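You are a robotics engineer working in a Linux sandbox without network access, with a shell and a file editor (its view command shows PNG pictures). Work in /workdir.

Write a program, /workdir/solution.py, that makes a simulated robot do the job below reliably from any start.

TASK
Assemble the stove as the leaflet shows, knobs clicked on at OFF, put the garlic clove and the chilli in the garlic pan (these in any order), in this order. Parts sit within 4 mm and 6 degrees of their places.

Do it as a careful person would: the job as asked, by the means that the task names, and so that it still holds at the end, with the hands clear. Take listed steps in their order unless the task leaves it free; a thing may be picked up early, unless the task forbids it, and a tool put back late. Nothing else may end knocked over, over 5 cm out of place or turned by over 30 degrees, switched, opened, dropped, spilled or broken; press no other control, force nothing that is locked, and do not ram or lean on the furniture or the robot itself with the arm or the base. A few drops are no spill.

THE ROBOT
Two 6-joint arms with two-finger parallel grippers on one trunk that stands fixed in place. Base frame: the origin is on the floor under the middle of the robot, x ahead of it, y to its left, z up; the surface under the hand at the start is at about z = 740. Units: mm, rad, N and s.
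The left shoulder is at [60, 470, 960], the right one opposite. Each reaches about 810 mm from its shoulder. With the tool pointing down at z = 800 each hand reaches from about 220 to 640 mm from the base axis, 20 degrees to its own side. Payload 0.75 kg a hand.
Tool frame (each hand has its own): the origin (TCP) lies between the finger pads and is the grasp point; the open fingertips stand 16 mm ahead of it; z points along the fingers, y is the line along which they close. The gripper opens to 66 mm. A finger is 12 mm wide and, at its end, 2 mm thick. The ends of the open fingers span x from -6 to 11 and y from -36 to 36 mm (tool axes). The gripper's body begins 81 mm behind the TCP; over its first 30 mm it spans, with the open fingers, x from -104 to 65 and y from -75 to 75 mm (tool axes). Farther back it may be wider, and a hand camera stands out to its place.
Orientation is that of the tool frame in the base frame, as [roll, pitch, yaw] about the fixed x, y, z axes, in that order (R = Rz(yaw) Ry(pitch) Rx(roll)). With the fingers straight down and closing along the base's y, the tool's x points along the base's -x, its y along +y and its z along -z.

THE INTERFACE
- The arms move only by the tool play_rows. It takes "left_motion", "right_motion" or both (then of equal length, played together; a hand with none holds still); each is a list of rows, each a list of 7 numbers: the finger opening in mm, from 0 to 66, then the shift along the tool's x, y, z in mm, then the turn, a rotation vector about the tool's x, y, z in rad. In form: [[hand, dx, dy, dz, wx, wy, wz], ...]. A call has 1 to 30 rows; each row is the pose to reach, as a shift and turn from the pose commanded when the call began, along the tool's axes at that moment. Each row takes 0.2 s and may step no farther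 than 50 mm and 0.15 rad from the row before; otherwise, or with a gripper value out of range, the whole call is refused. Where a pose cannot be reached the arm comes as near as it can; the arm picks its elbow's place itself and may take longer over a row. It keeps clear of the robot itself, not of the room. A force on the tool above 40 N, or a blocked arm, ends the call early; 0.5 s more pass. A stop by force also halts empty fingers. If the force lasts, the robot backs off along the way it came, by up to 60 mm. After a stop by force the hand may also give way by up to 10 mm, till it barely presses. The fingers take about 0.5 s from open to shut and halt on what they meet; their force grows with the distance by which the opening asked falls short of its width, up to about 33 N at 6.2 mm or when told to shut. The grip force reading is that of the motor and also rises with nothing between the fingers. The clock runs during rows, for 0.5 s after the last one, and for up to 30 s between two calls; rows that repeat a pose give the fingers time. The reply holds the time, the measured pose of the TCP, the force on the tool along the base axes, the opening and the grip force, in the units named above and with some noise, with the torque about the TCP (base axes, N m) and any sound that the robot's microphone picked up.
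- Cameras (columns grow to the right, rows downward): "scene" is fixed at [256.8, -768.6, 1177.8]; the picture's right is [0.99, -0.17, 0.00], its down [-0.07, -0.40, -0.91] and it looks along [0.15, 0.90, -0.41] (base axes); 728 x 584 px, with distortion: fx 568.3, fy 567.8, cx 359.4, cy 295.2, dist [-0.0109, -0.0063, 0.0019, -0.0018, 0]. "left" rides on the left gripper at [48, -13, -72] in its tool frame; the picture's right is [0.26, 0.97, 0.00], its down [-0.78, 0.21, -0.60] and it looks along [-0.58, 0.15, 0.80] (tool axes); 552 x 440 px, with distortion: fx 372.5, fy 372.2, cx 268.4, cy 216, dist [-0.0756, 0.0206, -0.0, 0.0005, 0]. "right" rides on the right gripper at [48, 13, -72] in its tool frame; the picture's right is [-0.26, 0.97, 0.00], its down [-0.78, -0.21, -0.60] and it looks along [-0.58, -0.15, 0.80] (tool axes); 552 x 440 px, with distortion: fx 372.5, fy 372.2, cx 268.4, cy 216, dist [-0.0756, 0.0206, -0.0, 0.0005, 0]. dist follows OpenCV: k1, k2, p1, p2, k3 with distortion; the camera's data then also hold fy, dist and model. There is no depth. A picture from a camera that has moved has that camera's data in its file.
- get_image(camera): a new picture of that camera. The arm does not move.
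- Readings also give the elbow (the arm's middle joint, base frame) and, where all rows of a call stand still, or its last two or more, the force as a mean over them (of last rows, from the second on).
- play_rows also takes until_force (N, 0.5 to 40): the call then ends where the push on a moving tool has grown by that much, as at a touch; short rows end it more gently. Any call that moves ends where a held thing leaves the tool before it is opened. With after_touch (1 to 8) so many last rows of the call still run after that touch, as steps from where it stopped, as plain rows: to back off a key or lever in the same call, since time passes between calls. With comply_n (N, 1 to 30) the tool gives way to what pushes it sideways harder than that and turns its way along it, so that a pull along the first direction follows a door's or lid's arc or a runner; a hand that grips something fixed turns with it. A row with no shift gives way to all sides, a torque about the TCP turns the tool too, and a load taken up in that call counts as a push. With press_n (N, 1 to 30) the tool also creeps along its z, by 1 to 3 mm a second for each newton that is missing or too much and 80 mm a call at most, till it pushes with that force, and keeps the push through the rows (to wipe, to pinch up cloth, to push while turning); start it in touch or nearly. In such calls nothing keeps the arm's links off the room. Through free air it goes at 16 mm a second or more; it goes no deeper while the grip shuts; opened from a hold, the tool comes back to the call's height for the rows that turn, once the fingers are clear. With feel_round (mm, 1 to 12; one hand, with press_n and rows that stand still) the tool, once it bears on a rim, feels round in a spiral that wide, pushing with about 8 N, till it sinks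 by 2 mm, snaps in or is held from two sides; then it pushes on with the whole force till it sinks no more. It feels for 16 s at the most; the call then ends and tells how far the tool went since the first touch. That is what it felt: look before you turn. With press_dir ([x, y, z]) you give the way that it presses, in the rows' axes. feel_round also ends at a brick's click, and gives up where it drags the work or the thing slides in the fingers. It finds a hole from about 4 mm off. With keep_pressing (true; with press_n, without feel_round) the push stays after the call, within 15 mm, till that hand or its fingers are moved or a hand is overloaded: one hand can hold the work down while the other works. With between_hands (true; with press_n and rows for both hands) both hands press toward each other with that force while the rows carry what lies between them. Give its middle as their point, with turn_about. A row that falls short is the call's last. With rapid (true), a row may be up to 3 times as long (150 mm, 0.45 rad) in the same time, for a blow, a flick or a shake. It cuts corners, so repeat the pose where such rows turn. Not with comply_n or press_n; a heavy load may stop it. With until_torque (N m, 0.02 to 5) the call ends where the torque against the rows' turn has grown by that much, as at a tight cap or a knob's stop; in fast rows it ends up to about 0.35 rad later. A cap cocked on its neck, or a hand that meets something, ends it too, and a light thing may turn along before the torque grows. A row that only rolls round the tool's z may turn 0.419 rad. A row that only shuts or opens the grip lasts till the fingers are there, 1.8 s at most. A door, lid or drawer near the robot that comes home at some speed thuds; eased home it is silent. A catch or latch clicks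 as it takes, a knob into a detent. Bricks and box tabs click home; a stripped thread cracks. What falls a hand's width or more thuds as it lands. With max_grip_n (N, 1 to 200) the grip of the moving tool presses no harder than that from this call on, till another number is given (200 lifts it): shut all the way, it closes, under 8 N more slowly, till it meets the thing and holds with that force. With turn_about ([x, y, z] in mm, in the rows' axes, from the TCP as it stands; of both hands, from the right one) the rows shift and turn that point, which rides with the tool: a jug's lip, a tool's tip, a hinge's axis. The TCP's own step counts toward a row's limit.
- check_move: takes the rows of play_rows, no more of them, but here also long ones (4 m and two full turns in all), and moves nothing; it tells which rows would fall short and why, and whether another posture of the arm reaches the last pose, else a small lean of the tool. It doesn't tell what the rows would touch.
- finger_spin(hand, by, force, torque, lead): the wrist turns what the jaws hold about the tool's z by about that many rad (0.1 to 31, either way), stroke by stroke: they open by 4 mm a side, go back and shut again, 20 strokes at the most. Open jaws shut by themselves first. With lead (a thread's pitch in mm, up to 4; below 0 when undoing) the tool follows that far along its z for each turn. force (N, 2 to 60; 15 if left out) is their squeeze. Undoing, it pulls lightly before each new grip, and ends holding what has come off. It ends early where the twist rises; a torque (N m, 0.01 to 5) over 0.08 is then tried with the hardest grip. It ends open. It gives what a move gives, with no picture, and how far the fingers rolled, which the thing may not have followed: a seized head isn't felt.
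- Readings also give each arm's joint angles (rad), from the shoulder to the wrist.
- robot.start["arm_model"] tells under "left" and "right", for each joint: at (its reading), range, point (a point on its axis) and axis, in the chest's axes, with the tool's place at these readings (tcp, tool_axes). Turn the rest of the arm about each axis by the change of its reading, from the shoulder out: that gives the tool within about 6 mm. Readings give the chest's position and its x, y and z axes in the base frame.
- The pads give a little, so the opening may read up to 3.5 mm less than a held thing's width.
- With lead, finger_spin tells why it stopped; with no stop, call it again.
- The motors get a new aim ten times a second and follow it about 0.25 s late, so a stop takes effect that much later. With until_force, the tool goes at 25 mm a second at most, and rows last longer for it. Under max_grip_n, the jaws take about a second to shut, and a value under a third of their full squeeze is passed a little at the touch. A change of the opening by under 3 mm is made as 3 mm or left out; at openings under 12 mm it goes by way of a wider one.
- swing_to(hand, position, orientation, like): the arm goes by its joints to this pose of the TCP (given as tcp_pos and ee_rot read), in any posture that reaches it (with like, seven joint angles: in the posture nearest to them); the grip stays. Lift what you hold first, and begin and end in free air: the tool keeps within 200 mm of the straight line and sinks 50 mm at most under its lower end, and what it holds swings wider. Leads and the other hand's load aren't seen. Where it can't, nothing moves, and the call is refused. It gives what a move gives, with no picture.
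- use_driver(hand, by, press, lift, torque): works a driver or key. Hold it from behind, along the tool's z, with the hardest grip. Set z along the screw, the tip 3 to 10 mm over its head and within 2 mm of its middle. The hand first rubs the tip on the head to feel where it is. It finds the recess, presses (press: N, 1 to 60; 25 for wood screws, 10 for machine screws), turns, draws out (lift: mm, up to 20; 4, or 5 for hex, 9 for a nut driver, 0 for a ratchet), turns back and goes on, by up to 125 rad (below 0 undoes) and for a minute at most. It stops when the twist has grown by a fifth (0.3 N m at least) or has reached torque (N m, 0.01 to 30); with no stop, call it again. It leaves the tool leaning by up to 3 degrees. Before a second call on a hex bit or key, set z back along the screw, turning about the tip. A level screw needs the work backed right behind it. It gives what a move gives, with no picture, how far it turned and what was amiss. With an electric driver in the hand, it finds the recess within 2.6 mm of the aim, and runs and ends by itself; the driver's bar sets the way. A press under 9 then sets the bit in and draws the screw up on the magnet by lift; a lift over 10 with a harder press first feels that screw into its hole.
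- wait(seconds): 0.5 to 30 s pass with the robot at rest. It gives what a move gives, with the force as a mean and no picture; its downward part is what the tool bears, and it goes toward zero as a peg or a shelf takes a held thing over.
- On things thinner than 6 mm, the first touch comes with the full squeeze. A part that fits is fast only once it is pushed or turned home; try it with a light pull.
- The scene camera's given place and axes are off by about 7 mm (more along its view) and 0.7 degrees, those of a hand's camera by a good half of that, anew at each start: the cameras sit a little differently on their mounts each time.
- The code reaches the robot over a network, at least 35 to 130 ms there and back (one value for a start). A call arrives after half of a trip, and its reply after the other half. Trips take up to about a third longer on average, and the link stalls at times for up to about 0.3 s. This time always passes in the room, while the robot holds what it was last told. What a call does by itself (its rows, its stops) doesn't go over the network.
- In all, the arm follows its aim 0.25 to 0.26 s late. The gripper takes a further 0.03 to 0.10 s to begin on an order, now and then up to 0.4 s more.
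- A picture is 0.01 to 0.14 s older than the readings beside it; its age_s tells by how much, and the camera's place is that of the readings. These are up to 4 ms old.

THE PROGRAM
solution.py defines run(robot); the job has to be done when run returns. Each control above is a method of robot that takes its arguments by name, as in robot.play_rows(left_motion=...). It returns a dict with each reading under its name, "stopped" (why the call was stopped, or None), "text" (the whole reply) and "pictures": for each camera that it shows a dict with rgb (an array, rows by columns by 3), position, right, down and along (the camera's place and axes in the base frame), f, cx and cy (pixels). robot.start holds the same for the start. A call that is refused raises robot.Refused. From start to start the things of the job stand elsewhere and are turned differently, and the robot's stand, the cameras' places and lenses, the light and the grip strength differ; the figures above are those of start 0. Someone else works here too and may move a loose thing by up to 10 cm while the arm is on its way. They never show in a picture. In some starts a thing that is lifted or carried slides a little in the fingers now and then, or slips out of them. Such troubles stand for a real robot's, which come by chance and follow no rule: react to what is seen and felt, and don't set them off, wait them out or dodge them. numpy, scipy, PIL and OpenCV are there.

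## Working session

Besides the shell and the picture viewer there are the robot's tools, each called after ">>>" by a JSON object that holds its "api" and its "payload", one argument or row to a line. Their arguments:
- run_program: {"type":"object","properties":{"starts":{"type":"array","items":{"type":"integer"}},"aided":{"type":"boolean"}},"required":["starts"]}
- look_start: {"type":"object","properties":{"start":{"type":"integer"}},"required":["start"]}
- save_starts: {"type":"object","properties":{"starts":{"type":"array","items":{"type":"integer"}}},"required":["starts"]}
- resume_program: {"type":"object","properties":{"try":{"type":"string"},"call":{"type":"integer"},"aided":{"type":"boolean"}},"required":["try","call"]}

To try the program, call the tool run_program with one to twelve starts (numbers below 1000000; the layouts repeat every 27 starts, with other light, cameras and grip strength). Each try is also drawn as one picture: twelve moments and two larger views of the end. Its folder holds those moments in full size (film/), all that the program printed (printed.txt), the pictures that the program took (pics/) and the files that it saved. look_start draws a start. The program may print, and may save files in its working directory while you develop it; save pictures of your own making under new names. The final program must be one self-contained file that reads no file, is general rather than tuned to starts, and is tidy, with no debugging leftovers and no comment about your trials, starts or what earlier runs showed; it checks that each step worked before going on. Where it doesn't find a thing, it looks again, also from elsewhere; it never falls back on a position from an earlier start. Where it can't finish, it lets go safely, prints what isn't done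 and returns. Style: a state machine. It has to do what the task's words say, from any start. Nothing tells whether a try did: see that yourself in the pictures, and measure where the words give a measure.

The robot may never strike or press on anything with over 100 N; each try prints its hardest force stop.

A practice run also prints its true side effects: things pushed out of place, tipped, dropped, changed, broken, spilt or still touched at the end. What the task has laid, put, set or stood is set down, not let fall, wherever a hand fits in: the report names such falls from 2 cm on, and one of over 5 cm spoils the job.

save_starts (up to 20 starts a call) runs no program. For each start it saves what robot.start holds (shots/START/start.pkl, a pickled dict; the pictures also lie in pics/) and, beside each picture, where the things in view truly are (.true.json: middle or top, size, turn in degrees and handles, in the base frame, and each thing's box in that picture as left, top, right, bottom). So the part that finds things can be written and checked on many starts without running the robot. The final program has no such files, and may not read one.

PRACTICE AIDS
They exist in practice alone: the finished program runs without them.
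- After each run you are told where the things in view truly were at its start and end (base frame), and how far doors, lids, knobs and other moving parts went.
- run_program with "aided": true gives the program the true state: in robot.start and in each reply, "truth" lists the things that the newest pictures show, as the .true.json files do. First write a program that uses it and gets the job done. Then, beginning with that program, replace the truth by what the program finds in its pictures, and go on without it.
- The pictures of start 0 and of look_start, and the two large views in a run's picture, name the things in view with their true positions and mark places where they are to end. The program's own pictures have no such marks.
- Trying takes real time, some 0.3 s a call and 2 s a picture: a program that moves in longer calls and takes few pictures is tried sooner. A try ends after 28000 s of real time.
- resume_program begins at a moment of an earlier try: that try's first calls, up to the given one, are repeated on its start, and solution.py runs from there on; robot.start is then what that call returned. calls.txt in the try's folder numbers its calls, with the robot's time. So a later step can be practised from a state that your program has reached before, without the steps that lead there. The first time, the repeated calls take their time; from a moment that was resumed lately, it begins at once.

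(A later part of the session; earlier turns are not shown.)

```bash
cd /workdir && wc -l src/*.py dev/*.py && cat src/a_geometry.py src/b_vision.py
```

```text
   146 src/a_geometry.py
   307 src/b_vision.py
    66 src/c_stove.py
   205 src/d_arm.py
   295 src/e_parts.py
   115 src/f_scene.py
    63 src/g_setup.py
   187 src/h_plan.py
   486 src/i_job.py
    11 dev/body.py
     6 dev/bowls.py
    11 dev/calib.py
    24 dev/dropper.py
     9 dev/lenient.py
    31 dev/log.py
     8 dev/part.py
    18 dev/stats.py
    36 dev/survey.py
    85 dev/trace.py
  2109 total
"""Assembles the two-burner table stove as its leaflet shows and puts garlic and chilli in the pan.

Units are mm and rad; poses are 4 x 4 matrices in the base frame unless named otherwise.
"""
import copy
import enum
import itertools

import cv2
import numpy as np
from scipy.optimize import least_squares
from scipy.spatial.transform import Rotation


# ---------------------------------------------------------------- geometry

def shift(x=0.0, y=0.0, z=0.0):
    pose = np.eye(4)
    pose[:3, 3] = x, y, z
    return pose


def turn(x=0.0, y=0.0, z=0.0):
    pose = np.eye(4)
    pose[:3, :3] = cv2.Rodrigues(np.array([x, y, z], float))[0]
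    return pose


def from_vector(vector):
    """Pose from three shifts and a rotation vector."""
    pose = turn(*vector[3:])
    pose[:3, 3] = vector[:3]
    return pose


def to_vector(pose):
    return np.r_[pose[:3, 3], Rotation.from_matrix(pose[:3, :3]).as_rotvec()]


def inverse(pose):
    back = np.eye(4)
    back[:3, :3] = pose[:3, :3].T
    back[:3, 3] = -pose[:3, :3].T @ pose[:3, 3]
    return back


def apply(pose, points):
    return np.asarray(points, float) @ pose[:3, :3].T + pose[:3, 3]


def moved(pose, offset):
    """The pose shifted along the base axes."""
    return shift(*offset) @ pose


def blend(start, end, part):
    step = to_vector(inverse(start) @ end)
    return start @ from_vector(step * part)


def heading(pose):
    return np.arctan2(pose[1, 0], pose[0, 0])


def lean(pose):
    """Angle between a thing's own z axis and the vertical."""
    return np.arccos(np.clip(pose[2, 2], -1, 1))


def rocked(point, way, angle):
    """A turn about a level line through the point, by which what lies along this way sinks."""
    return shift(*point) @ turn(*angle * np.cross([0, 0, 1], way)) @ shift(*-point)


def upright(x, y, z, yaw=0.0):
    return shift(x, y, z) @ turn(z=yaw)


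def headings(yaws):
    return [turn(z=yaw) for yaw in yaws]


def box_points(xs, ys, zs):
    return np.array(list(itertools.product(xs, ys, zs)), float)


def wrap(angle, period=2 * np.pi):
    return (angle + period / 2) % period - period / 2


def unit(vectors):
    return vectors / (np.linalg.norm(vectors, axis=-1, keepdims=True) + 1e-9)


UP = np.array([0.0, 0.0, 1.0])
DOWN = np.diag([-1.0, 1.0, -1.0, 1.0])


# ---------------------------------------------------------------- arm kinematics

UPPER_ARM = np.array([60.0, 0.0, 300.0])
FOREARM = 300.0
HAND = 199.8
FLANGE = turn(y=np.pi / 2)
JOINT_LOW = np.array([-2.9, -1.7, 0.40, -2.2, 0.25, -2.95])
JOINT_HIGH = np.array([2.9, 1.15, 2.72, 2.2, 2.08, 2.95])


def shoulder(mirror):
    return np.array([60.0, -470.0 * mirror, 960.0])


def forward(mirror, joints):
    """Tool pose at these joint angles; mirror is 1 for the right arm and -1 for the left."""
    return (shift(*shoulder(mirror)) @ turn(z=mirror * joints[0]) @ turn(y=joints[1]) @ shift(*UPPER_ARM)
            @ turn(y=joints[2] - np.pi / 2) @ shift(FOREARM) @ turn(x=mirror * joints[3])
            @ turn(y=joints[4]) @ turn(x=mirror * joints[5]) @ shift(HAND) @ FLANGE)


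def backward(mirror, pose):
    """Joint angles for a tool pose with the elbow up; the arm is stretched if the pose is too far."""
    wrist = pose[:3, 3] - HAND * pose[:3, 2] - shoulder(mirror)
    bearing = np.arctan2(wrist[1], wrist[0])
    upper = np.linalg.norm(UPPER_ARM)
    crank = np.arctan2(UPPER_ARM[0], UPPER_ARM[2])
    bend = np.arccos(np.clip((wrist @ wrist - upper ** 2 - FOREARM ** 2) / (2 * upper * FOREARM), -1, 1))
    rise = (np.arctan2(wrist[2], np.hypot(wrist[0], wrist[1]))
            + np.arctan2(FOREARM * np.sin(bend), upper + FOREARM * np.cos(bend)))
    rest = (turn(z=bearing) @ turn(y=bend - rise)).T[:3, :3] @ pose[:3, :3] @ FLANGE[:3, :3].T
    return np.array([mirror * bearing, np.pi / 2 - rise - crank, bend + crank,
                     mirror * np.arctan2(rest[1, 0], -rest[2, 0]), np.arccos(np.clip(rest[0, 0], -1, 1)),
                     mirror * np.arctan2(rest[0, 1], rest[0, 2])])


def loads(joints):
    """Roughly the torque in N m that the arm's own weight puts on each joint."""
    _, lift, bend, roll, nod, _ = joints
    slope = lift + bend - np.pi / 2
    elbow = 3.75 * np.cos(slope) + 0.7 * (np.cos(slope) * np.cos(nod) - np.sin(slope) * np.cos(roll) * np.sin(nod))
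    return np.array([0, elbow + 1.3 * np.cos(lift) + 6.5 * np.sin(lift), elbow,
                     -0.7 * np.cos(slope) * np.sin(roll) * np.sin(nod),
                     0.7 * (np.cos(slope) * np.cos(roll) * np.cos(nod) - np.sin(slope) * np.sin(nod)), 0])


def within_limits(joints):
    return bool(np.all(joints > JOINT_LOW) and np.all(joints < JOINT_HIGH))


# ---------------------------------------------------------------- edge models and their fit to pictures

ANY, LIGHT, DARK, WARM, COLD = 0, 1, -1, 2, -2
FAINT = 0.02
WARMTH = np.array([1, -0.35, -0.65], np.float32)


class Edges:
    """Points on a thing's edges, in its own frame.

    Each has a direction, a kind (the side to its left as seen from above is LIGHT, DARK, WARM, COLD or
    ANY) and the normal of a face that has to be turned to the camera for it to show. A point with a girth lies on the
    axis of a round rod and shows that far to its left.
    """

    def __init__(self, points, directions, kinds, faces=(0, 0, 1), girths=0.0):
        self.points = np.asarray(points, float)
        self.directions, self.faces = (np.broadcast_to(np.asarray(each, float), self.points.shape)
                                       for each in (directions, faces))
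        self.kinds, self.girths = (np.broadcast_to(each, len(self.points)) for each in (kinds, girths))

    def __add__(self, other):
        return joined([self, other])

    def __getitem__(self, chosen):
        return Edges(*(array[chosen] for array in self.arrays()))

    def arrays(self):
        return self.points, self.directions, self.kinds, self.faces, self.girths

    def at(self, pose):
        axes = pose[:3, :3].T
        return Edges(apply(pose, self.points), self.directions @ axes, self.kinds, self.faces @ axes, self.girths)

    def seen_from(self, eye):
        left = unit(np.cross(self.directions, self.points - eye))
        return Edges(self.points + self.girths[:, None] * left, self.directions, self.kinds, self.faces)


class Figure(Edges):
    """The outline of a body of convex pieces, each given by its corners, from whichever side it is seen.

    The body is of this kind; details are further edges on its faces.
    """

    COUNT = 72

    def __init__(self, pieces, kind, *details):
        self.pieces, self.kind, self.details = pieces, kind, details
        super().__init__(*self.seen_from(np.array([0, 0, 300.0])).arrays())

    def seen_from(self, eye):
        axes = np.linalg.svd([eye])[2]
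        across = np.array([axes[1], np.cross(unit(eye), axes[1])]).T

        def flat(points):
            return (points @ across / (1 - points @ eye / (eye @ eye))[:, None]).astype(np.float32)

        hulls = [piece[cv2.convexHull(flat(piece), returnPoints=False)[:, 0]] for piece in self.pieces]
        lines = []
        for hull in hulls:
            ends = np.r_[hull, hull[:1]]
            lengths = np.r_[0, np.linalg.norm(np.diff(flat(ends), axis=0), axis=1).cumsum()]
            places = np.arange(0, lengths[-1], 1.5)
            points = np.stack([np.interp(places, lengths, axis) for axis in ends.T], 1)
            ways = unit(np.diff(ends, axis=0))[np.searchsorted(lengths, places, "right") - 1]
            others = [flat(other) for other in hulls if other is not hull]
            outside = [all(cv2.pointPolygonTest(other, point, True) < 0.3 for other in others)
                       for point in flat(points).tolist()]
            lines.append(Edges(points, ways, self.kind, eye)[np.array(outside)])
        outline = joined(lines)
        return joined([outline[np.linspace(0, len(outline.points) - 1, self.COUNT).astype(int)], *self.details])


def joined(pieces):
    return Edges(*map(np.concatenate, zip(*(piece.arrays() for piece in pieces))))


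def path(corners, z=None, kind=ANY, step=4.0, face=(0, 0, 1), closed=False):
    corners = np.array(corners, float)
    if z is not None:
        corners = np.c_[corners, np.full(len(corners), z)]
    if closed:
        corners = np.r_[corners, corners[:1]]
    pieces = []
    for start, end in zip(corners, corners[1:]):
        count = max(1, round(np.linalg.norm(end - start) / step))
        parts = (np.arange(count)[:, None] + 0.5) / count
        pieces.append(Edges(start + (end - start) * parts, unit(end - start), kind, face))
    return joined(pieces)


def rod(start, end, radius, kind=ANY, step=4.0):
    """Both outlines of a round rod that is of this kind."""
    axis = path([start, end], step=step)
    return joined(Edges(axis.points, axis.directions, -side * kind, girths=side * radius) for side in (1, -1))


def rounded(corners, z, kind, step=2.5):
    """The outline of a body with a rounded edge; corners are (x, y, rounding), counter-clockwise."""
    line = path(corners, step=step, closed=True)
    along = unit(line.directions * [1, 1, 0])
    roundings = line.points[:, 2]
    core = line.points * [1, 1, 0] + [0, 0, z] + np.cross([0, 0, 1], along) * roundings[:, None]
    return Edges(core, along, kind, girths=-roundings)


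def ring(radius, z, kind=ANY, outward=0.0, up=1.0, count=48):
    """A level circle, inside to the left; outward and up give the face that it belongs to."""
    angles = np.arange(count) * 2 * np.pi / count
    radial = np.c_[np.cos(angles), np.sin(angles), np.zeros(count)]
    return Edges(radial * radius + [0, 0, z], np.cross([0, 0, 1], radial), kind, radial * outward + [0, 0, up])


def rounded_ring(radius, z, rounding, kind, count):
    core = ring(radius - rounding, z, count=count)
    return Edges(core.points, core.directions, kind, girths=-rounding)


class Match:
    """A fitted pose with its information matrix; for each view and edge point, whether the point faces the
    camera, whether it is in view, and the strength of the edge that lies where it should."""

    def __init__(self, pose, information, facing, visible, strengths):
        self.pose, self.information = pose, information
        self.facing, self.visible, self.strengths = facing, visible, strengths
        self.seen, self.found = self.shares(slice(None), FAINT)

    def shares(self, points, contrast):
        """The share of these points that is in view, and the share of that which shows with this contrast."""
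        visible = self.visible[:, points].sum()
        found = np.minimum(self.strengths[:, points] / contrast, 1).sum()
        return visible / max(self.facing[:, points].sum(), 1), found / max(visible, 1)


class View:
    """One picture and the pose of the camera that took it."""

    def __init__(self, picture, pose):
        self.pose = pose
        self.light = cv2.GaussianBlur(picture["rgb"].astype(np.float32) ** 2, (0, 0), 0.8)
        self.rgb = np.sqrt(self.light)
        self.tones = np.log(self.rgb + 25)
        self.lens = np.array([[picture["f"], 0, picture["cx"]], [0, picture["fy"], picture["cy"]], [0, 0, 1]])
        self.distortion = np.array(picture["dist"], float)
        self.clear = np.zeros(self.rgb.shape[:2], np.float32)
        self.clear[2:-2, 2:-2] = 1

    def project(self, points):
        local = apply(inverse(self.pose), points)
        depth = np.maximum(local[..., 2], 1.0)
        x, y = local[..., 0] / depth, local[..., 1] / depth
        k1, k2, p1, p2 = self.distortion[:4]
        square = np.minimum(x * x + y * y, 1.6)
        gain = 1 + k1 * square + k2 * square * square
        bent = np.stack([x * gain + 2 * p1 * x * y + p2 * (square + 2 * x * x),
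                         y * gain + p1 * (square + 2 * y * y) + 2 * p2 * x * y], -1)
        pixels = np.clip(bent * np.diag(self.lens)[:2] + self.lens[:2, 2], -9999, 9999)
        return np.where(local[..., 2:] > 1, pixels, -9999)

    @staticmethod
    def sample(image, pixels):
        grid = pixels.astype(np.float32).reshape(len(pixels), -1, 2)
        values = cv2.remap(image, grid, None, cv2.INTER_LINEAR, borderMode=cv2.BORDER_REPLICATE)
        return values.reshape(pixels.shape[:-1] + image.shape[2:])

    def shows(self, points):
        return self.sample(self.clear, self.project(points)) > 0.99

    def colours(self, points):
        """Colours at those of the points that are in view."""
        return self.sample(self.rgb, self.project(points))[self.shows(points)]

    def without(self, hulls, margin=4):
        """This view with the parts left out that lie behind these sets of points."""
        view = copy.copy(self)
        view.clear = self.clear.copy()
        for points in hulls:
            points = points[apply(inverse(self.pose), points)[:, 2] > 5]
            if len(points) >= 3:
                outline = cv2.convexHull(self.project(points).round().astype(np.int32))
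                cv2.fillConvexPoly(view.clear, outline, 0)
                cv2.polylines(view.clear, [outline], True, 0, 2 * margin)
        return view

    def facing(self, edges):
        return (unit(self.pose[:3, 3] - edges.points) * unit(edges.faces)).sum(1) > 0.1

    def trace(self, edges, reach):
        """Seeks each edge point across its direction: pixels, normals, which are in view, strengths."""
        pixels = self.project(edges.points)
        along = unit(self.project(edges.points + 0.5 * edges.directions) - pixels)
        normals = np.c_[along[:, 1], -along[:, 0]]
        steps = np.arange(-reach - 1, reach + 1.1, 0.5)
        line = pixels[:, None] + normals[:, None] * steps[:, None]
        profile = sum(self.sample(self.light, line + aside * along[:, None]) for aside in (-1.2, 0, 1.2)) / 3
        level = cv2.dilate(profile, np.ones((1, 13)))[:, 1:-1]
        slope = (profile[:, 2:] - profile[:, :-2]) / (2 * level + 50 * np.sqrt(level) + 100)
        warmth = np.log(np.sqrt(profile) + 25) @ WARMTH
        kinds = edges.kinds[:, None]
        signed = np.sign(kinds) * np.where(np.abs(kinds) == WARM, warmth[:, 2:] - warmth[:, :-2], slope.mean(2))
        strength = np.where(kinds == ANY, np.sqrt((slope ** 2).mean(2)), signed)
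        steps, clear = steps[1:-1], self.sample(self.clear, line[:, 1:-1]) > 0.99
        peaks = np.zeros(strength.shape, bool)
        peaks[:, 1:-1] = (strength[:, 1:-1] >= strength[:, 2:]) & (strength[:, 1:-1] > strength[:, :-2])
        merit = np.where(peaks & clear & (strength > FAINT),
                         np.sqrt(np.abs(strength)) * np.exp(-0.5 * (steps / reach) ** 2), 0)
        rows, best = np.arange(len(pixels)), np.clip(merit.argmax(1), 1, len(steps) - 2)
        before, top, after = (strength[rows, best + k] for k in (-1, 0, 1))
        offsets = steps[best] + np.clip(0.25 * (before - after) / np.minimum(before - 2 * top + after, -1e-9), -0.5, 0.5)
        seen = self.facing(edges) & clear[:, len(steps) // 2]
        return pixels + normals * offsets[:, None], normals, seen, top * seen * (merit[rows, best] > 0)

    def locate(self, edges, spread, reaches):
        """Refines the camera's own pose by edges that are known to stand still."""
        match = fit([self], edges.at(inverse(self.pose)), self.pose, spread, reaches)
        match.pose = self.pose @ inverse(match.pose) @ self.pose
        return match

    def plan(self, centre, z, radius, cell):
        """Pixels of a level square as seen from above; rows run along x and columns along y."""
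        steps = np.arange(-round(radius / cell), round(radius / cell) + 1) * cell
        return self.project(np.stack(np.broadcast_arrays(centre[0] + steps[:, None], centre[1] + steps, z), -1))

    def edge_fields(self, centre, z, radius, cell):
        """For such a square: where it is in view, its edges by doubled angle, its steps of light and of warmth."""
        pixels = self.plan(centre, z, radius, cell)
        clear = cv2.erode((self.sample(self.clear, pixels) > 0.99).astype(np.float32), np.ones((3, 3)))
        tones = cv2.GaussianBlur(self.sample(self.tones, pixels), (0, 0), 0.7)
        dx, dy = np.gradient(tones, axis=(0, 1))
        gain = clear / ((dx * dx + dy * dy).mean(2) + 0.03 ** 2)
        fields = [(dx * dx - dy * dy).mean(2) * gain, (2 * dx * dy).mean(2) * gain]
        fields += [slope.mean(2) * np.sqrt(gain) for slope in (dx, dy)]
        dx, dy = dx @ WARMTH, dy @ WARMTH
        fields += [slope * clear / np.sqrt(dx * dx + dy * dy + 0.03 ** 2) for slope in (dx, dy)]
        return [clear] + [cv2.GaussianBlur(field, (0, 0), 0.7) for field in fields]

    def search(self, edges, centre, radius, stances, cell, count=6, share=0.7):
        """The likeliest poses, within radius of centre, of a thing that lies in one of the stances at that height."""
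        patterns = []
        for stance in stances:
            pattern = edges.seen_from(apply(inverse(stance), self.pose[:3, 3] - centre)).at(stance)
            patterns.append(pattern[(unit(pattern.faces)[:, 2] > 0.3) & (np.abs(pattern.directions[:, 2]) < 0.7)])
        points = joined(patterns).points
        border = int(np.linalg.norm(points[:, :2], axis=1).max() / cell) + 2
        half = max(1, round(radius / cell))
        size = 2 * half + 1
        fields = {level: self.edge_fields(centre, centre[2] + 2 * level, (half + border) * cell, cell)
                  for level in set(np.round(points[:, 2] / 2))}
        scores = np.zeros((len(stances), size, size), np.float32)
        for score, pattern in zip(scores, patterns):
            seen = np.zeros_like(score)
            corners = np.round(pattern.points[:, :2] / cell).astype(int) + border
            for (row, column), (ny, nx, _), kind, level in zip(corners, unit(pattern.directions * [1, -1, 0]).tolist(),
                                                                pattern.kinds, np.round(pattern.points[:, 2] / 2)):
                clear, cosine, sine, light_x, light_y, warm_x, warm_y = (
                    field[row:row + size, column:column + size] for field in fields[level])
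                if kind == ANY:
                    score += (nx * nx - ny * ny) * cosine + 2 * nx * ny * sine
                else:
                    along_x, along_y = (warm_x, warm_y) if abs(kind) == WARM else (light_x, light_y)
                    score += float(np.sign(kind)) * (nx * along_x + ny * along_y)
                seen += clear
            score /= np.maximum(seen, share * len(corners))
        poses = []
        apart = max(2, border // 4)
        for _ in range(count):
            k, row, column = np.unravel_index(scores.argmax(), scores.shape)
            if scores[k, row, column] < 0.15:
                break
            poses.append(moved(stances[k], np.add(centre, [(row - half) * cell, (column - half) * cell, 0])))
            alike = np.linalg.norm((np.array(stances) - stances[k])[:, :3, :3], axis=(1, 2)) < 0.7
            scores[alike, max(0, row - apart):row + apart + 1, max(0, column - apart):column + apart + 1] = 0
        return poses


def fit(views, edges, pose, spread, reaches, start=(0,) * 6):
    """Refines a thing's pose; spread is how far it may be off, as three shifts and three turns of its own.

    A seventh unknown is by how many pixels light and warm patches look wider than they are.
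    """
    prior = np.diag(1 / np.square(np.r_[spread, reaches[-1] / 2]))
    change, sides = np.r_[start, 0.0], np.sign(edges.kinds)
    for reach in reaches:
        now = pose @ from_vector(change[:6])
        shown = [edges.seen_from(apply(inverse(now), view.pose[:3, 3])) for view in views]
        traces = [view.trace(each.at(now), reach) for view, each in zip(views, shown)]
        pixels, normals, seen, strengths = map(np.array, zip(*traces))

        def misses(vector):
            there = pose @ from_vector(vector[:6])
            places = np.array([view.project(apply(there, each.points)) for view, each in zip(views, shown)])
            return (((places - pixels) * normals).sum(2) + vector[6] * sides).ravel()

        miss = misses(change)
        slopes = np.stack([(misses(change + 1e-4 * axis) - miss) / 1e-4 for axis in np.eye(7)], 1)
        for scale in (reach, reach / 2, reach / 3, reach / 3):
            weights = (strengths.ravel() > 0) / (1 + (miss / scale) ** 2) ** 2 / (0.4 + reach / 4) ** 2
            information = slopes.T @ (slopes * weights[:, None])
            change = change - np.linalg.solve(information + prior, slopes.T @ (weights * miss) + prior @ change)
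            miss = misses(change)
    pose = pose @ from_vector(change[:6])
    facing = np.array([view.facing(each.at(pose)) for view, each in zip(views, shown)])
    information = information[:6, :6] - np.outer(information[6, :6], information[6, :6]) / (information + prior)[6, 6]
    return Match(pose, information, facing | seen, seen, strengths * (np.abs(miss) < 0.6 * reach).reshape(seen.shape))
```

```bash
cd /workdir && cat src/c_stove.py src/d_arm.py
```

```text
# ---------------------------------------------------------------- the stove body and the hand

TABLE_Z, TRAY_Z, TOP_Z = 740.0, 744.0, 810.0
HEAD_Z, BOWL_Z, CAP_Z, GRATE_Z = 784.6, 792.2, 821.8, 844.0
HALF_DEPTH, HALF_WIDTH = 140.0, 240.0
BURNER_X, SPINDLE_X, SIDE_Y = 35.0, -104.0, 130.0
PANEL = (-102.0, -195.0, TOP_Z)
LARGE, SMALL = 1, -1


def strokes(lines, y=0.0):
    """Both edges of the printed strokes along these lines."""
    middle = joined(path(line, TOP_Z + 0.3, step=2.0) for line in lines).at(shift(-0.15, y + 0.1))
    left = 0.55 * np.cross([0, 0, 1], middle.directions)
    return joined(Edges(middle.points + kind * left, middle.directions, kind, (0, 0, 1)) for kind in (LIGHT, DARK))


def oval(x, y, height, width):
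    return [(x + height * np.cos(a), y + width * np.sin(a)) for a in np.linspace(0, 2 * np.pi, 13)]


DIAL_LETTERS = [oval(-74.6, 6.6, 3.0, 2.9), [(-78, 1.2), (-71.6, 1.2), (-71.6, -3.4)],
                [(-78, -4.9), (-71.6, -4.9), (-71.6, -9.6)], [(-107.5, 35.3), (-99.3, 35.3)],
                [(-107.5, 30.0), (-99.3, 30.0)], [(-107.5, 26.2), (-99.3, 26.2)], [(-103.5, 34), (-103.5, 31.3)],
                [(-127.3, 5.7), (-133.4, 5.7), (-133.4, 1.3)], oval(-130.7, -3.1, 2.9, 2.7)]
NAME_LETTERS = [[(-99.8, 90.0), (-106.6, 90.0), (-106.6, 85.0)], [(-107, 83.5), (-100, 80.6), (-107, 77.7)],
                [(-107, 75.0), (-100.3, 75.0), (-100.3, 71.0)],
                [(-106.6, 53), (-106.6, 58.1), (-100.3, 58.1), (-100.3, 53)],
                [(-107, -177.4), (-100, -177.4)], [(-107, -183.6), (-100, -183.6)],
                [(-107, -186.4), (-100, -189.4), (-107, -192.5)], [(-99.8, -195.2), (-106.8, -195.2), (-106.8, -200)],
                [(-99.8, -202.0), (-106.8, -202.0), (-106.8, -207)]]
LETTERING = strokes(DIAL_LETTERS, SIDE_Y) + strokes(DIAL_LETTERS, -SIDE_Y) + strokes(NAME_LETTERS)


def rectangle(half_x, half_y):
    return [(half_x, half_y), (-half_x, half_y), (-half_x, -half_y), (half_x, -half_y)]


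def circle(radius, z, count=16):
    return ring(radius, z, count=count).points


CORNERS = rectangle(HALF_DEPTH - 0.2, HALF_WIDTH - 0.2)
OUTLINE = joined(path([CORNERS[k], CORNERS[(k + 1) % 4]], TOP_Z, LIGHT, 6.0, face)
                 for k, face in enumerate([(0, 0.8, 1), (0, 0, 1), (0, -0.8, 1), (1, 0, 0.9)]))
WELL = path(circle(68.2, TOP_Z), kind=DARK, step=6.5, closed=True)
STOVE = OUTLINE + WELL.at(shift(BURNER_X, SIDE_Y)) + WELL.at(shift(BURNER_X, -SIDE_Y))

OPEN = 66.0
PADS_X, TIPS_Z = 1.8, 14.0
MOUNTS = {"left": from_vector(np.array([47.2, -12.65, -72.95, -0.5439, -0.4186, 1.2643])),
          "right": from_vector(np.array([47.1, 12.65, -72.25, -0.4483, -0.5823, 1.7593]))}
FINGER_OUTLINE = np.array([(12.0, 11.8, -6.4), (7.4, 1.2, 16.8), (-2.8, 0.9, 16.1), (-16.4, 4.5, -23.4)])
FINGER_HULL = np.r_[FINGER_OUTLINE, [(19, 28, -40), (19, 5, -40), (-23, 6, -42), (-23, 30, -42), (29, 7, -62),
                                     (29, 28, -62), (-28, 9, -75), (-28, 28, -75)]]


def finger_pair(points, opening):
    return [(points + [0, opening / 2, 0]) * [1, side, 1] for side in (1, -1)]


def finger_edges(opening):
    return joined(path(outline, kind=kind, step=1.6, face=(0.5, 0, -1))
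                  for outline, kind in zip(finger_pair(FINGER_OUTLINE, opening), (DARK, LIGHT)))


# ---------------------------------------------------------------- one arm: its calibration, moves and camera

class Calibration:
    """Where an arm's tool and camera truly are for given joint readings, in the stove's frame."""

    SPREAD = np.r_[0.01, 0.03, 0.03, 0.06, 0.06, 0.06,            # offsets of the joints
                   1e-6, 0.001, 0.001, 0.005, 0.005, 1e-6,        # their give under load
                   30, 30, 4, 0.004, 0.004, 0.1,                  # the arm's foot
                   3.5, 2.5, 4, 0.005, 0.005, 0.005]              # the camera's mount
    GIVE = np.r_[0, 0.0003, 0, -0.005, -0.005, 0]
    JITTER = np.r_[0.3, 0.3, 0.3, 0.002, 0.002, 0.002]
    FINGER_JITTER = np.r_[0.7, 0.3, 0.3, 0.0007, 0.0007, 0.0007]

    def __init__(self, side):
        self.side, self.mirror = side, 1 if side == "right" else -1
        self.origin = np.eye(4)
        self.finger_match = None
        self.adopt(np.zeros(len(self.SPREAD)))

    def start_from(self, origin):
        self.origin = origin
        self.adopt(self.errors)

    def adopt(self, errors):
        self.errors = errors
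        self.offsets, give, foot, mount = errors.reshape(4, 6)
        self.give = self.GIVE + give
        pivot = shift(*shoulder(self.mirror))
        self.foot = self.origin @ pivot @ from_vector(foot) @ inverse(pivot)
        self.mount = MOUNTS[self.side] @ from_vector(mount)

    def tool(self, joints):
        return self.foot @ forward(self.mirror, joints + self.offsets + self.give * loads(joints))

    def joints(self, tool):
        true = backward(self.mirror, inverse(self.foot) @ tool)
        return true - self.offsets - self.give * loads(true - self.offsets)

    def solve(self, sightings):
        """Fits all errors to the fingers as seen and to (joints, match) pairs that locate the camera."""
        def weight(match, floor):
            spread = np.linalg.inv(match.information / 4 + 1e-6 * np.eye(6)) + np.diag(floor ** 2)
            return np.linalg.cholesky(np.linalg.inv(spread)).T

        weights = [weight(match, self.JITTER) for _, match in sightings]
        finger_weight = weight(self.finger_match, self.FINGER_JITTER)

        def misses(scaled):
            self.adopt(scaled * self.SPREAD)
            rows = [scaled, finger_weight @ to_vector(inverse(self.finger_match.pose) @ self.mount)]
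            for (joints, match), weights_here in zip(sightings, weights):
                miss = weights_here @ to_vector(inverse(match.pose) @ self.tool(joints) @ self.mount)
                rows.append(miss / (1 + miss @ miss / 25) ** 0.4)
            return np.concatenate(rows)

        self.adopt(least_squares(misses, self.errors / self.SPREAD, method="lm").x * self.SPREAD)


class Arm:
    """Moves the tool through true poses, allowing for the sag and the friction of the joints."""

    SAG = np.array([0, 2.3, 3.0, 0, 10, 0]) * 1e-3

    def __init__(self, robot, side):
        self.robot, self.side = robot, side
        self.calibration = Calibration(side)
        self.mirror = self.calibration.mirror
        self.drift = np.eye(4)
        self.extra_sag, self.empty_sag = np.zeros(6), np.zeros(6)
        self.friction = np.array([4, 11, 10, 3, 3, 4]) * 1e-3
        self.opening, self.heard = OPEN, ""
        self.read(robot.start)
        self.command, self.in_step = self.joints - self.sag(self.joints), False

    def read(self, reply):
        pose = shift(*reply[self.side + "_tcp_pos"])
        pose[:3, :3] = Rotation.from_euler("xyz", reply[self.side + "_ee_rot"]).as_matrix()
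        self.joints = backward(self.mirror, pose)
        self.width = reply[self.side + "_gripper_width"]
        self.heard += "".join(line for line in reply.get("text", "").splitlines() if "heard" in line)
        self.reply = reply

    @property
    def pose(self):
        return self.drift @ self.calibration.tool(self.joints)

    @property
    def shoulder(self):
        return apply(self.calibration.foot, shoulder(self.mirror))

    def joints_for(self, pose):
        return self.calibration.joints(inverse(self.drift) @ pose)

    def joints_near(self, pose, joints):
        """The posture within the limits that comes nearest to the pose on the way from these joint angles."""
        return np.clip(joints + wrap(self.joints_for(pose) - joints), JOINT_LOW - 0.03, JOINT_HIGH + 0.03)

    def reaches(self, pose):
        return within_limits(self.joints_for(pose))

    def sag(self, joints):
        return self.SAG * loads(joints) + self.extra_sag

    def play(self, commands, **options):
        """Plays joint commands as rows; tells whether all of them were played."""
        steps, last = [], self.command
        for command in commands:
            step = to_vector(inverse(forward(self.mirror, last)) @ forward(self.mirror, command))
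            count = int(max(np.linalg.norm(step[:3]) / 42, np.linalg.norm(step[3:]) / 0.13)) + 1
            steps += list(np.linspace(last, command, count + 1)[1:])
            last = command
        for first in range(0, len(steps), 30):
            chunk = steps[first:first + 30]
            origin = inverse(forward(self.mirror, self.command))
            rows = [[self.opening] + to_vector(origin @ forward(self.mirror, step)).tolist() for step in chunk]
            self.read(self.robot.play_rows(**{self.side + "_motion": rows}, **options))
            self.command = chunk[-1]
            cut_short = self.reply["stopped"] or "out of reach" in self.reply["text"]
            if cut_short or "press_n" in options:
                self.command, self.in_step = self.joints - self.sag(self.joints), False
                return not cut_short
        return True

    def synchronise(self):
        """Makes the commanded pose known again, by a swing to where the arm already is."""
        if not self.in_step:
            command = self.joints - self.sag(self.joints)
            pose = forward(self.mirror, command)
            try:
                self.read(self.robot.swing_to(hand=self.side, position=pose[:3, 3].tolist(),
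                                              orientation=Rotation.from_matrix(pose[:3, :3]).as_euler("xyz").tolist()))
            except self.robot.Refused:
                return
            self.command, self.in_step = command, not self.reply["stopped"]

    def follow(self, poses, free=True, **options):
        """One row for each pose; in free air the sag and friction that show at the end are learnt."""
        resting, ways, commands = self.joints, np.zeros(6), []
        for pose in poses:
            joints = self.joints_near(pose, resting)
            moving = np.abs(joints - resting) > 0.0015
            ways, resting = np.where(moving, np.sign(joints - resting), ways), np.where(moving, joints, resting)
            commands.append(resting - self.sag(resting) + ways * self.friction)
        done = self.play(commands + commands[-1:], **options)
        if done and free:
            miss = self.pose[:3, 3] - poses[-1][:3, 3]
            force = apply(self.calibration.foot, self.reply[self.side + "_contact_force"]) - self.calibration.foot[:3, 3]
            if np.linalg.norm(miss) > 6 and force @ unit(miss) > 9:
                return False
            surprise = np.clip(self.joints - resting, -0.02, 0.02) * np.abs(ways) * self.in_step
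            self.extra_sag += 0.4 * surprise
            self.friction = np.clip(self.friction - 0.12 * surprise * ways, 0.001, 0.02)
        return done

    def line(self, start, end, step=30.0):
        change = to_vector(inverse(start) @ end)
        count = int(max(np.linalg.norm(change[:3]) / step, np.linalg.norm(change[3:]) / (step * 0.004))) + 1
        return [blend(start, end, (k + 1) / count) for k in range(count)]

    def move(self, pose, step=30.0, free=True, **options):
        return self.follow(self.line(self.pose, pose, step), free, **options)

    def settle(self, pose, tolerance=0.8, point=(0, 0, TIPS_Z), tries=5):
        """Moves till this point of the tool lies within the tolerance of where the pose has it."""
        for _ in range(tries):
            if np.linalg.norm(apply(self.pose, point) - apply(pose, point)) < tolerance:
                break
            if not self.move(pose, 15.0):
                return False
        return True

    def grip(self, opening, force=200.0):
        """Opens or shuts the fingers with the arm at rest."""
        if self.opening > 0:
            self.empty_sag = self.extra_sag.copy()
        self.opening, self.extra_sag = float(opening), self.empty_sag.copy()
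        return self.play([self.joints - self.sag(self.joints)] * 4, max_grip_n=force)

    def picture(self):
        """A new picture, with the joint readings that belong to it."""
        picture = self.robot.get_image(camera=self.side)["pictures"][self.side]
        tool = given_pose(picture) @ inverse(self.given_mount)
        self.joints = backward(self.mirror, tool)
        return picture

    @property
    def given_mount(self):
        start = self.robot.start
        tool = shift(*start[self.side + "_tcp_pos"])
        tool[:3, :3] = Rotation.from_euler("xyz", start[self.side + "_ee_rot"]).as_matrix()
        return inverse(tool) @ given_pose(start["pictures"][self.side])

    def view(self, picture, joints):
        tool = self.drift @ self.calibration.tool(joints)
        return View(picture, tool @ self.calibration.mount).without(
            apply(tool, hull) for hull in finger_pair(FINGER_HULL, self.width))


def given_pose(picture):
    pose = shift(*picture["position"])
    axes = np.array([picture["right"], picture["down"], picture["along"]]).T
    pose[:3, :3] = Rotation.from_matrix(axes).as_matrix()
    return pose
```

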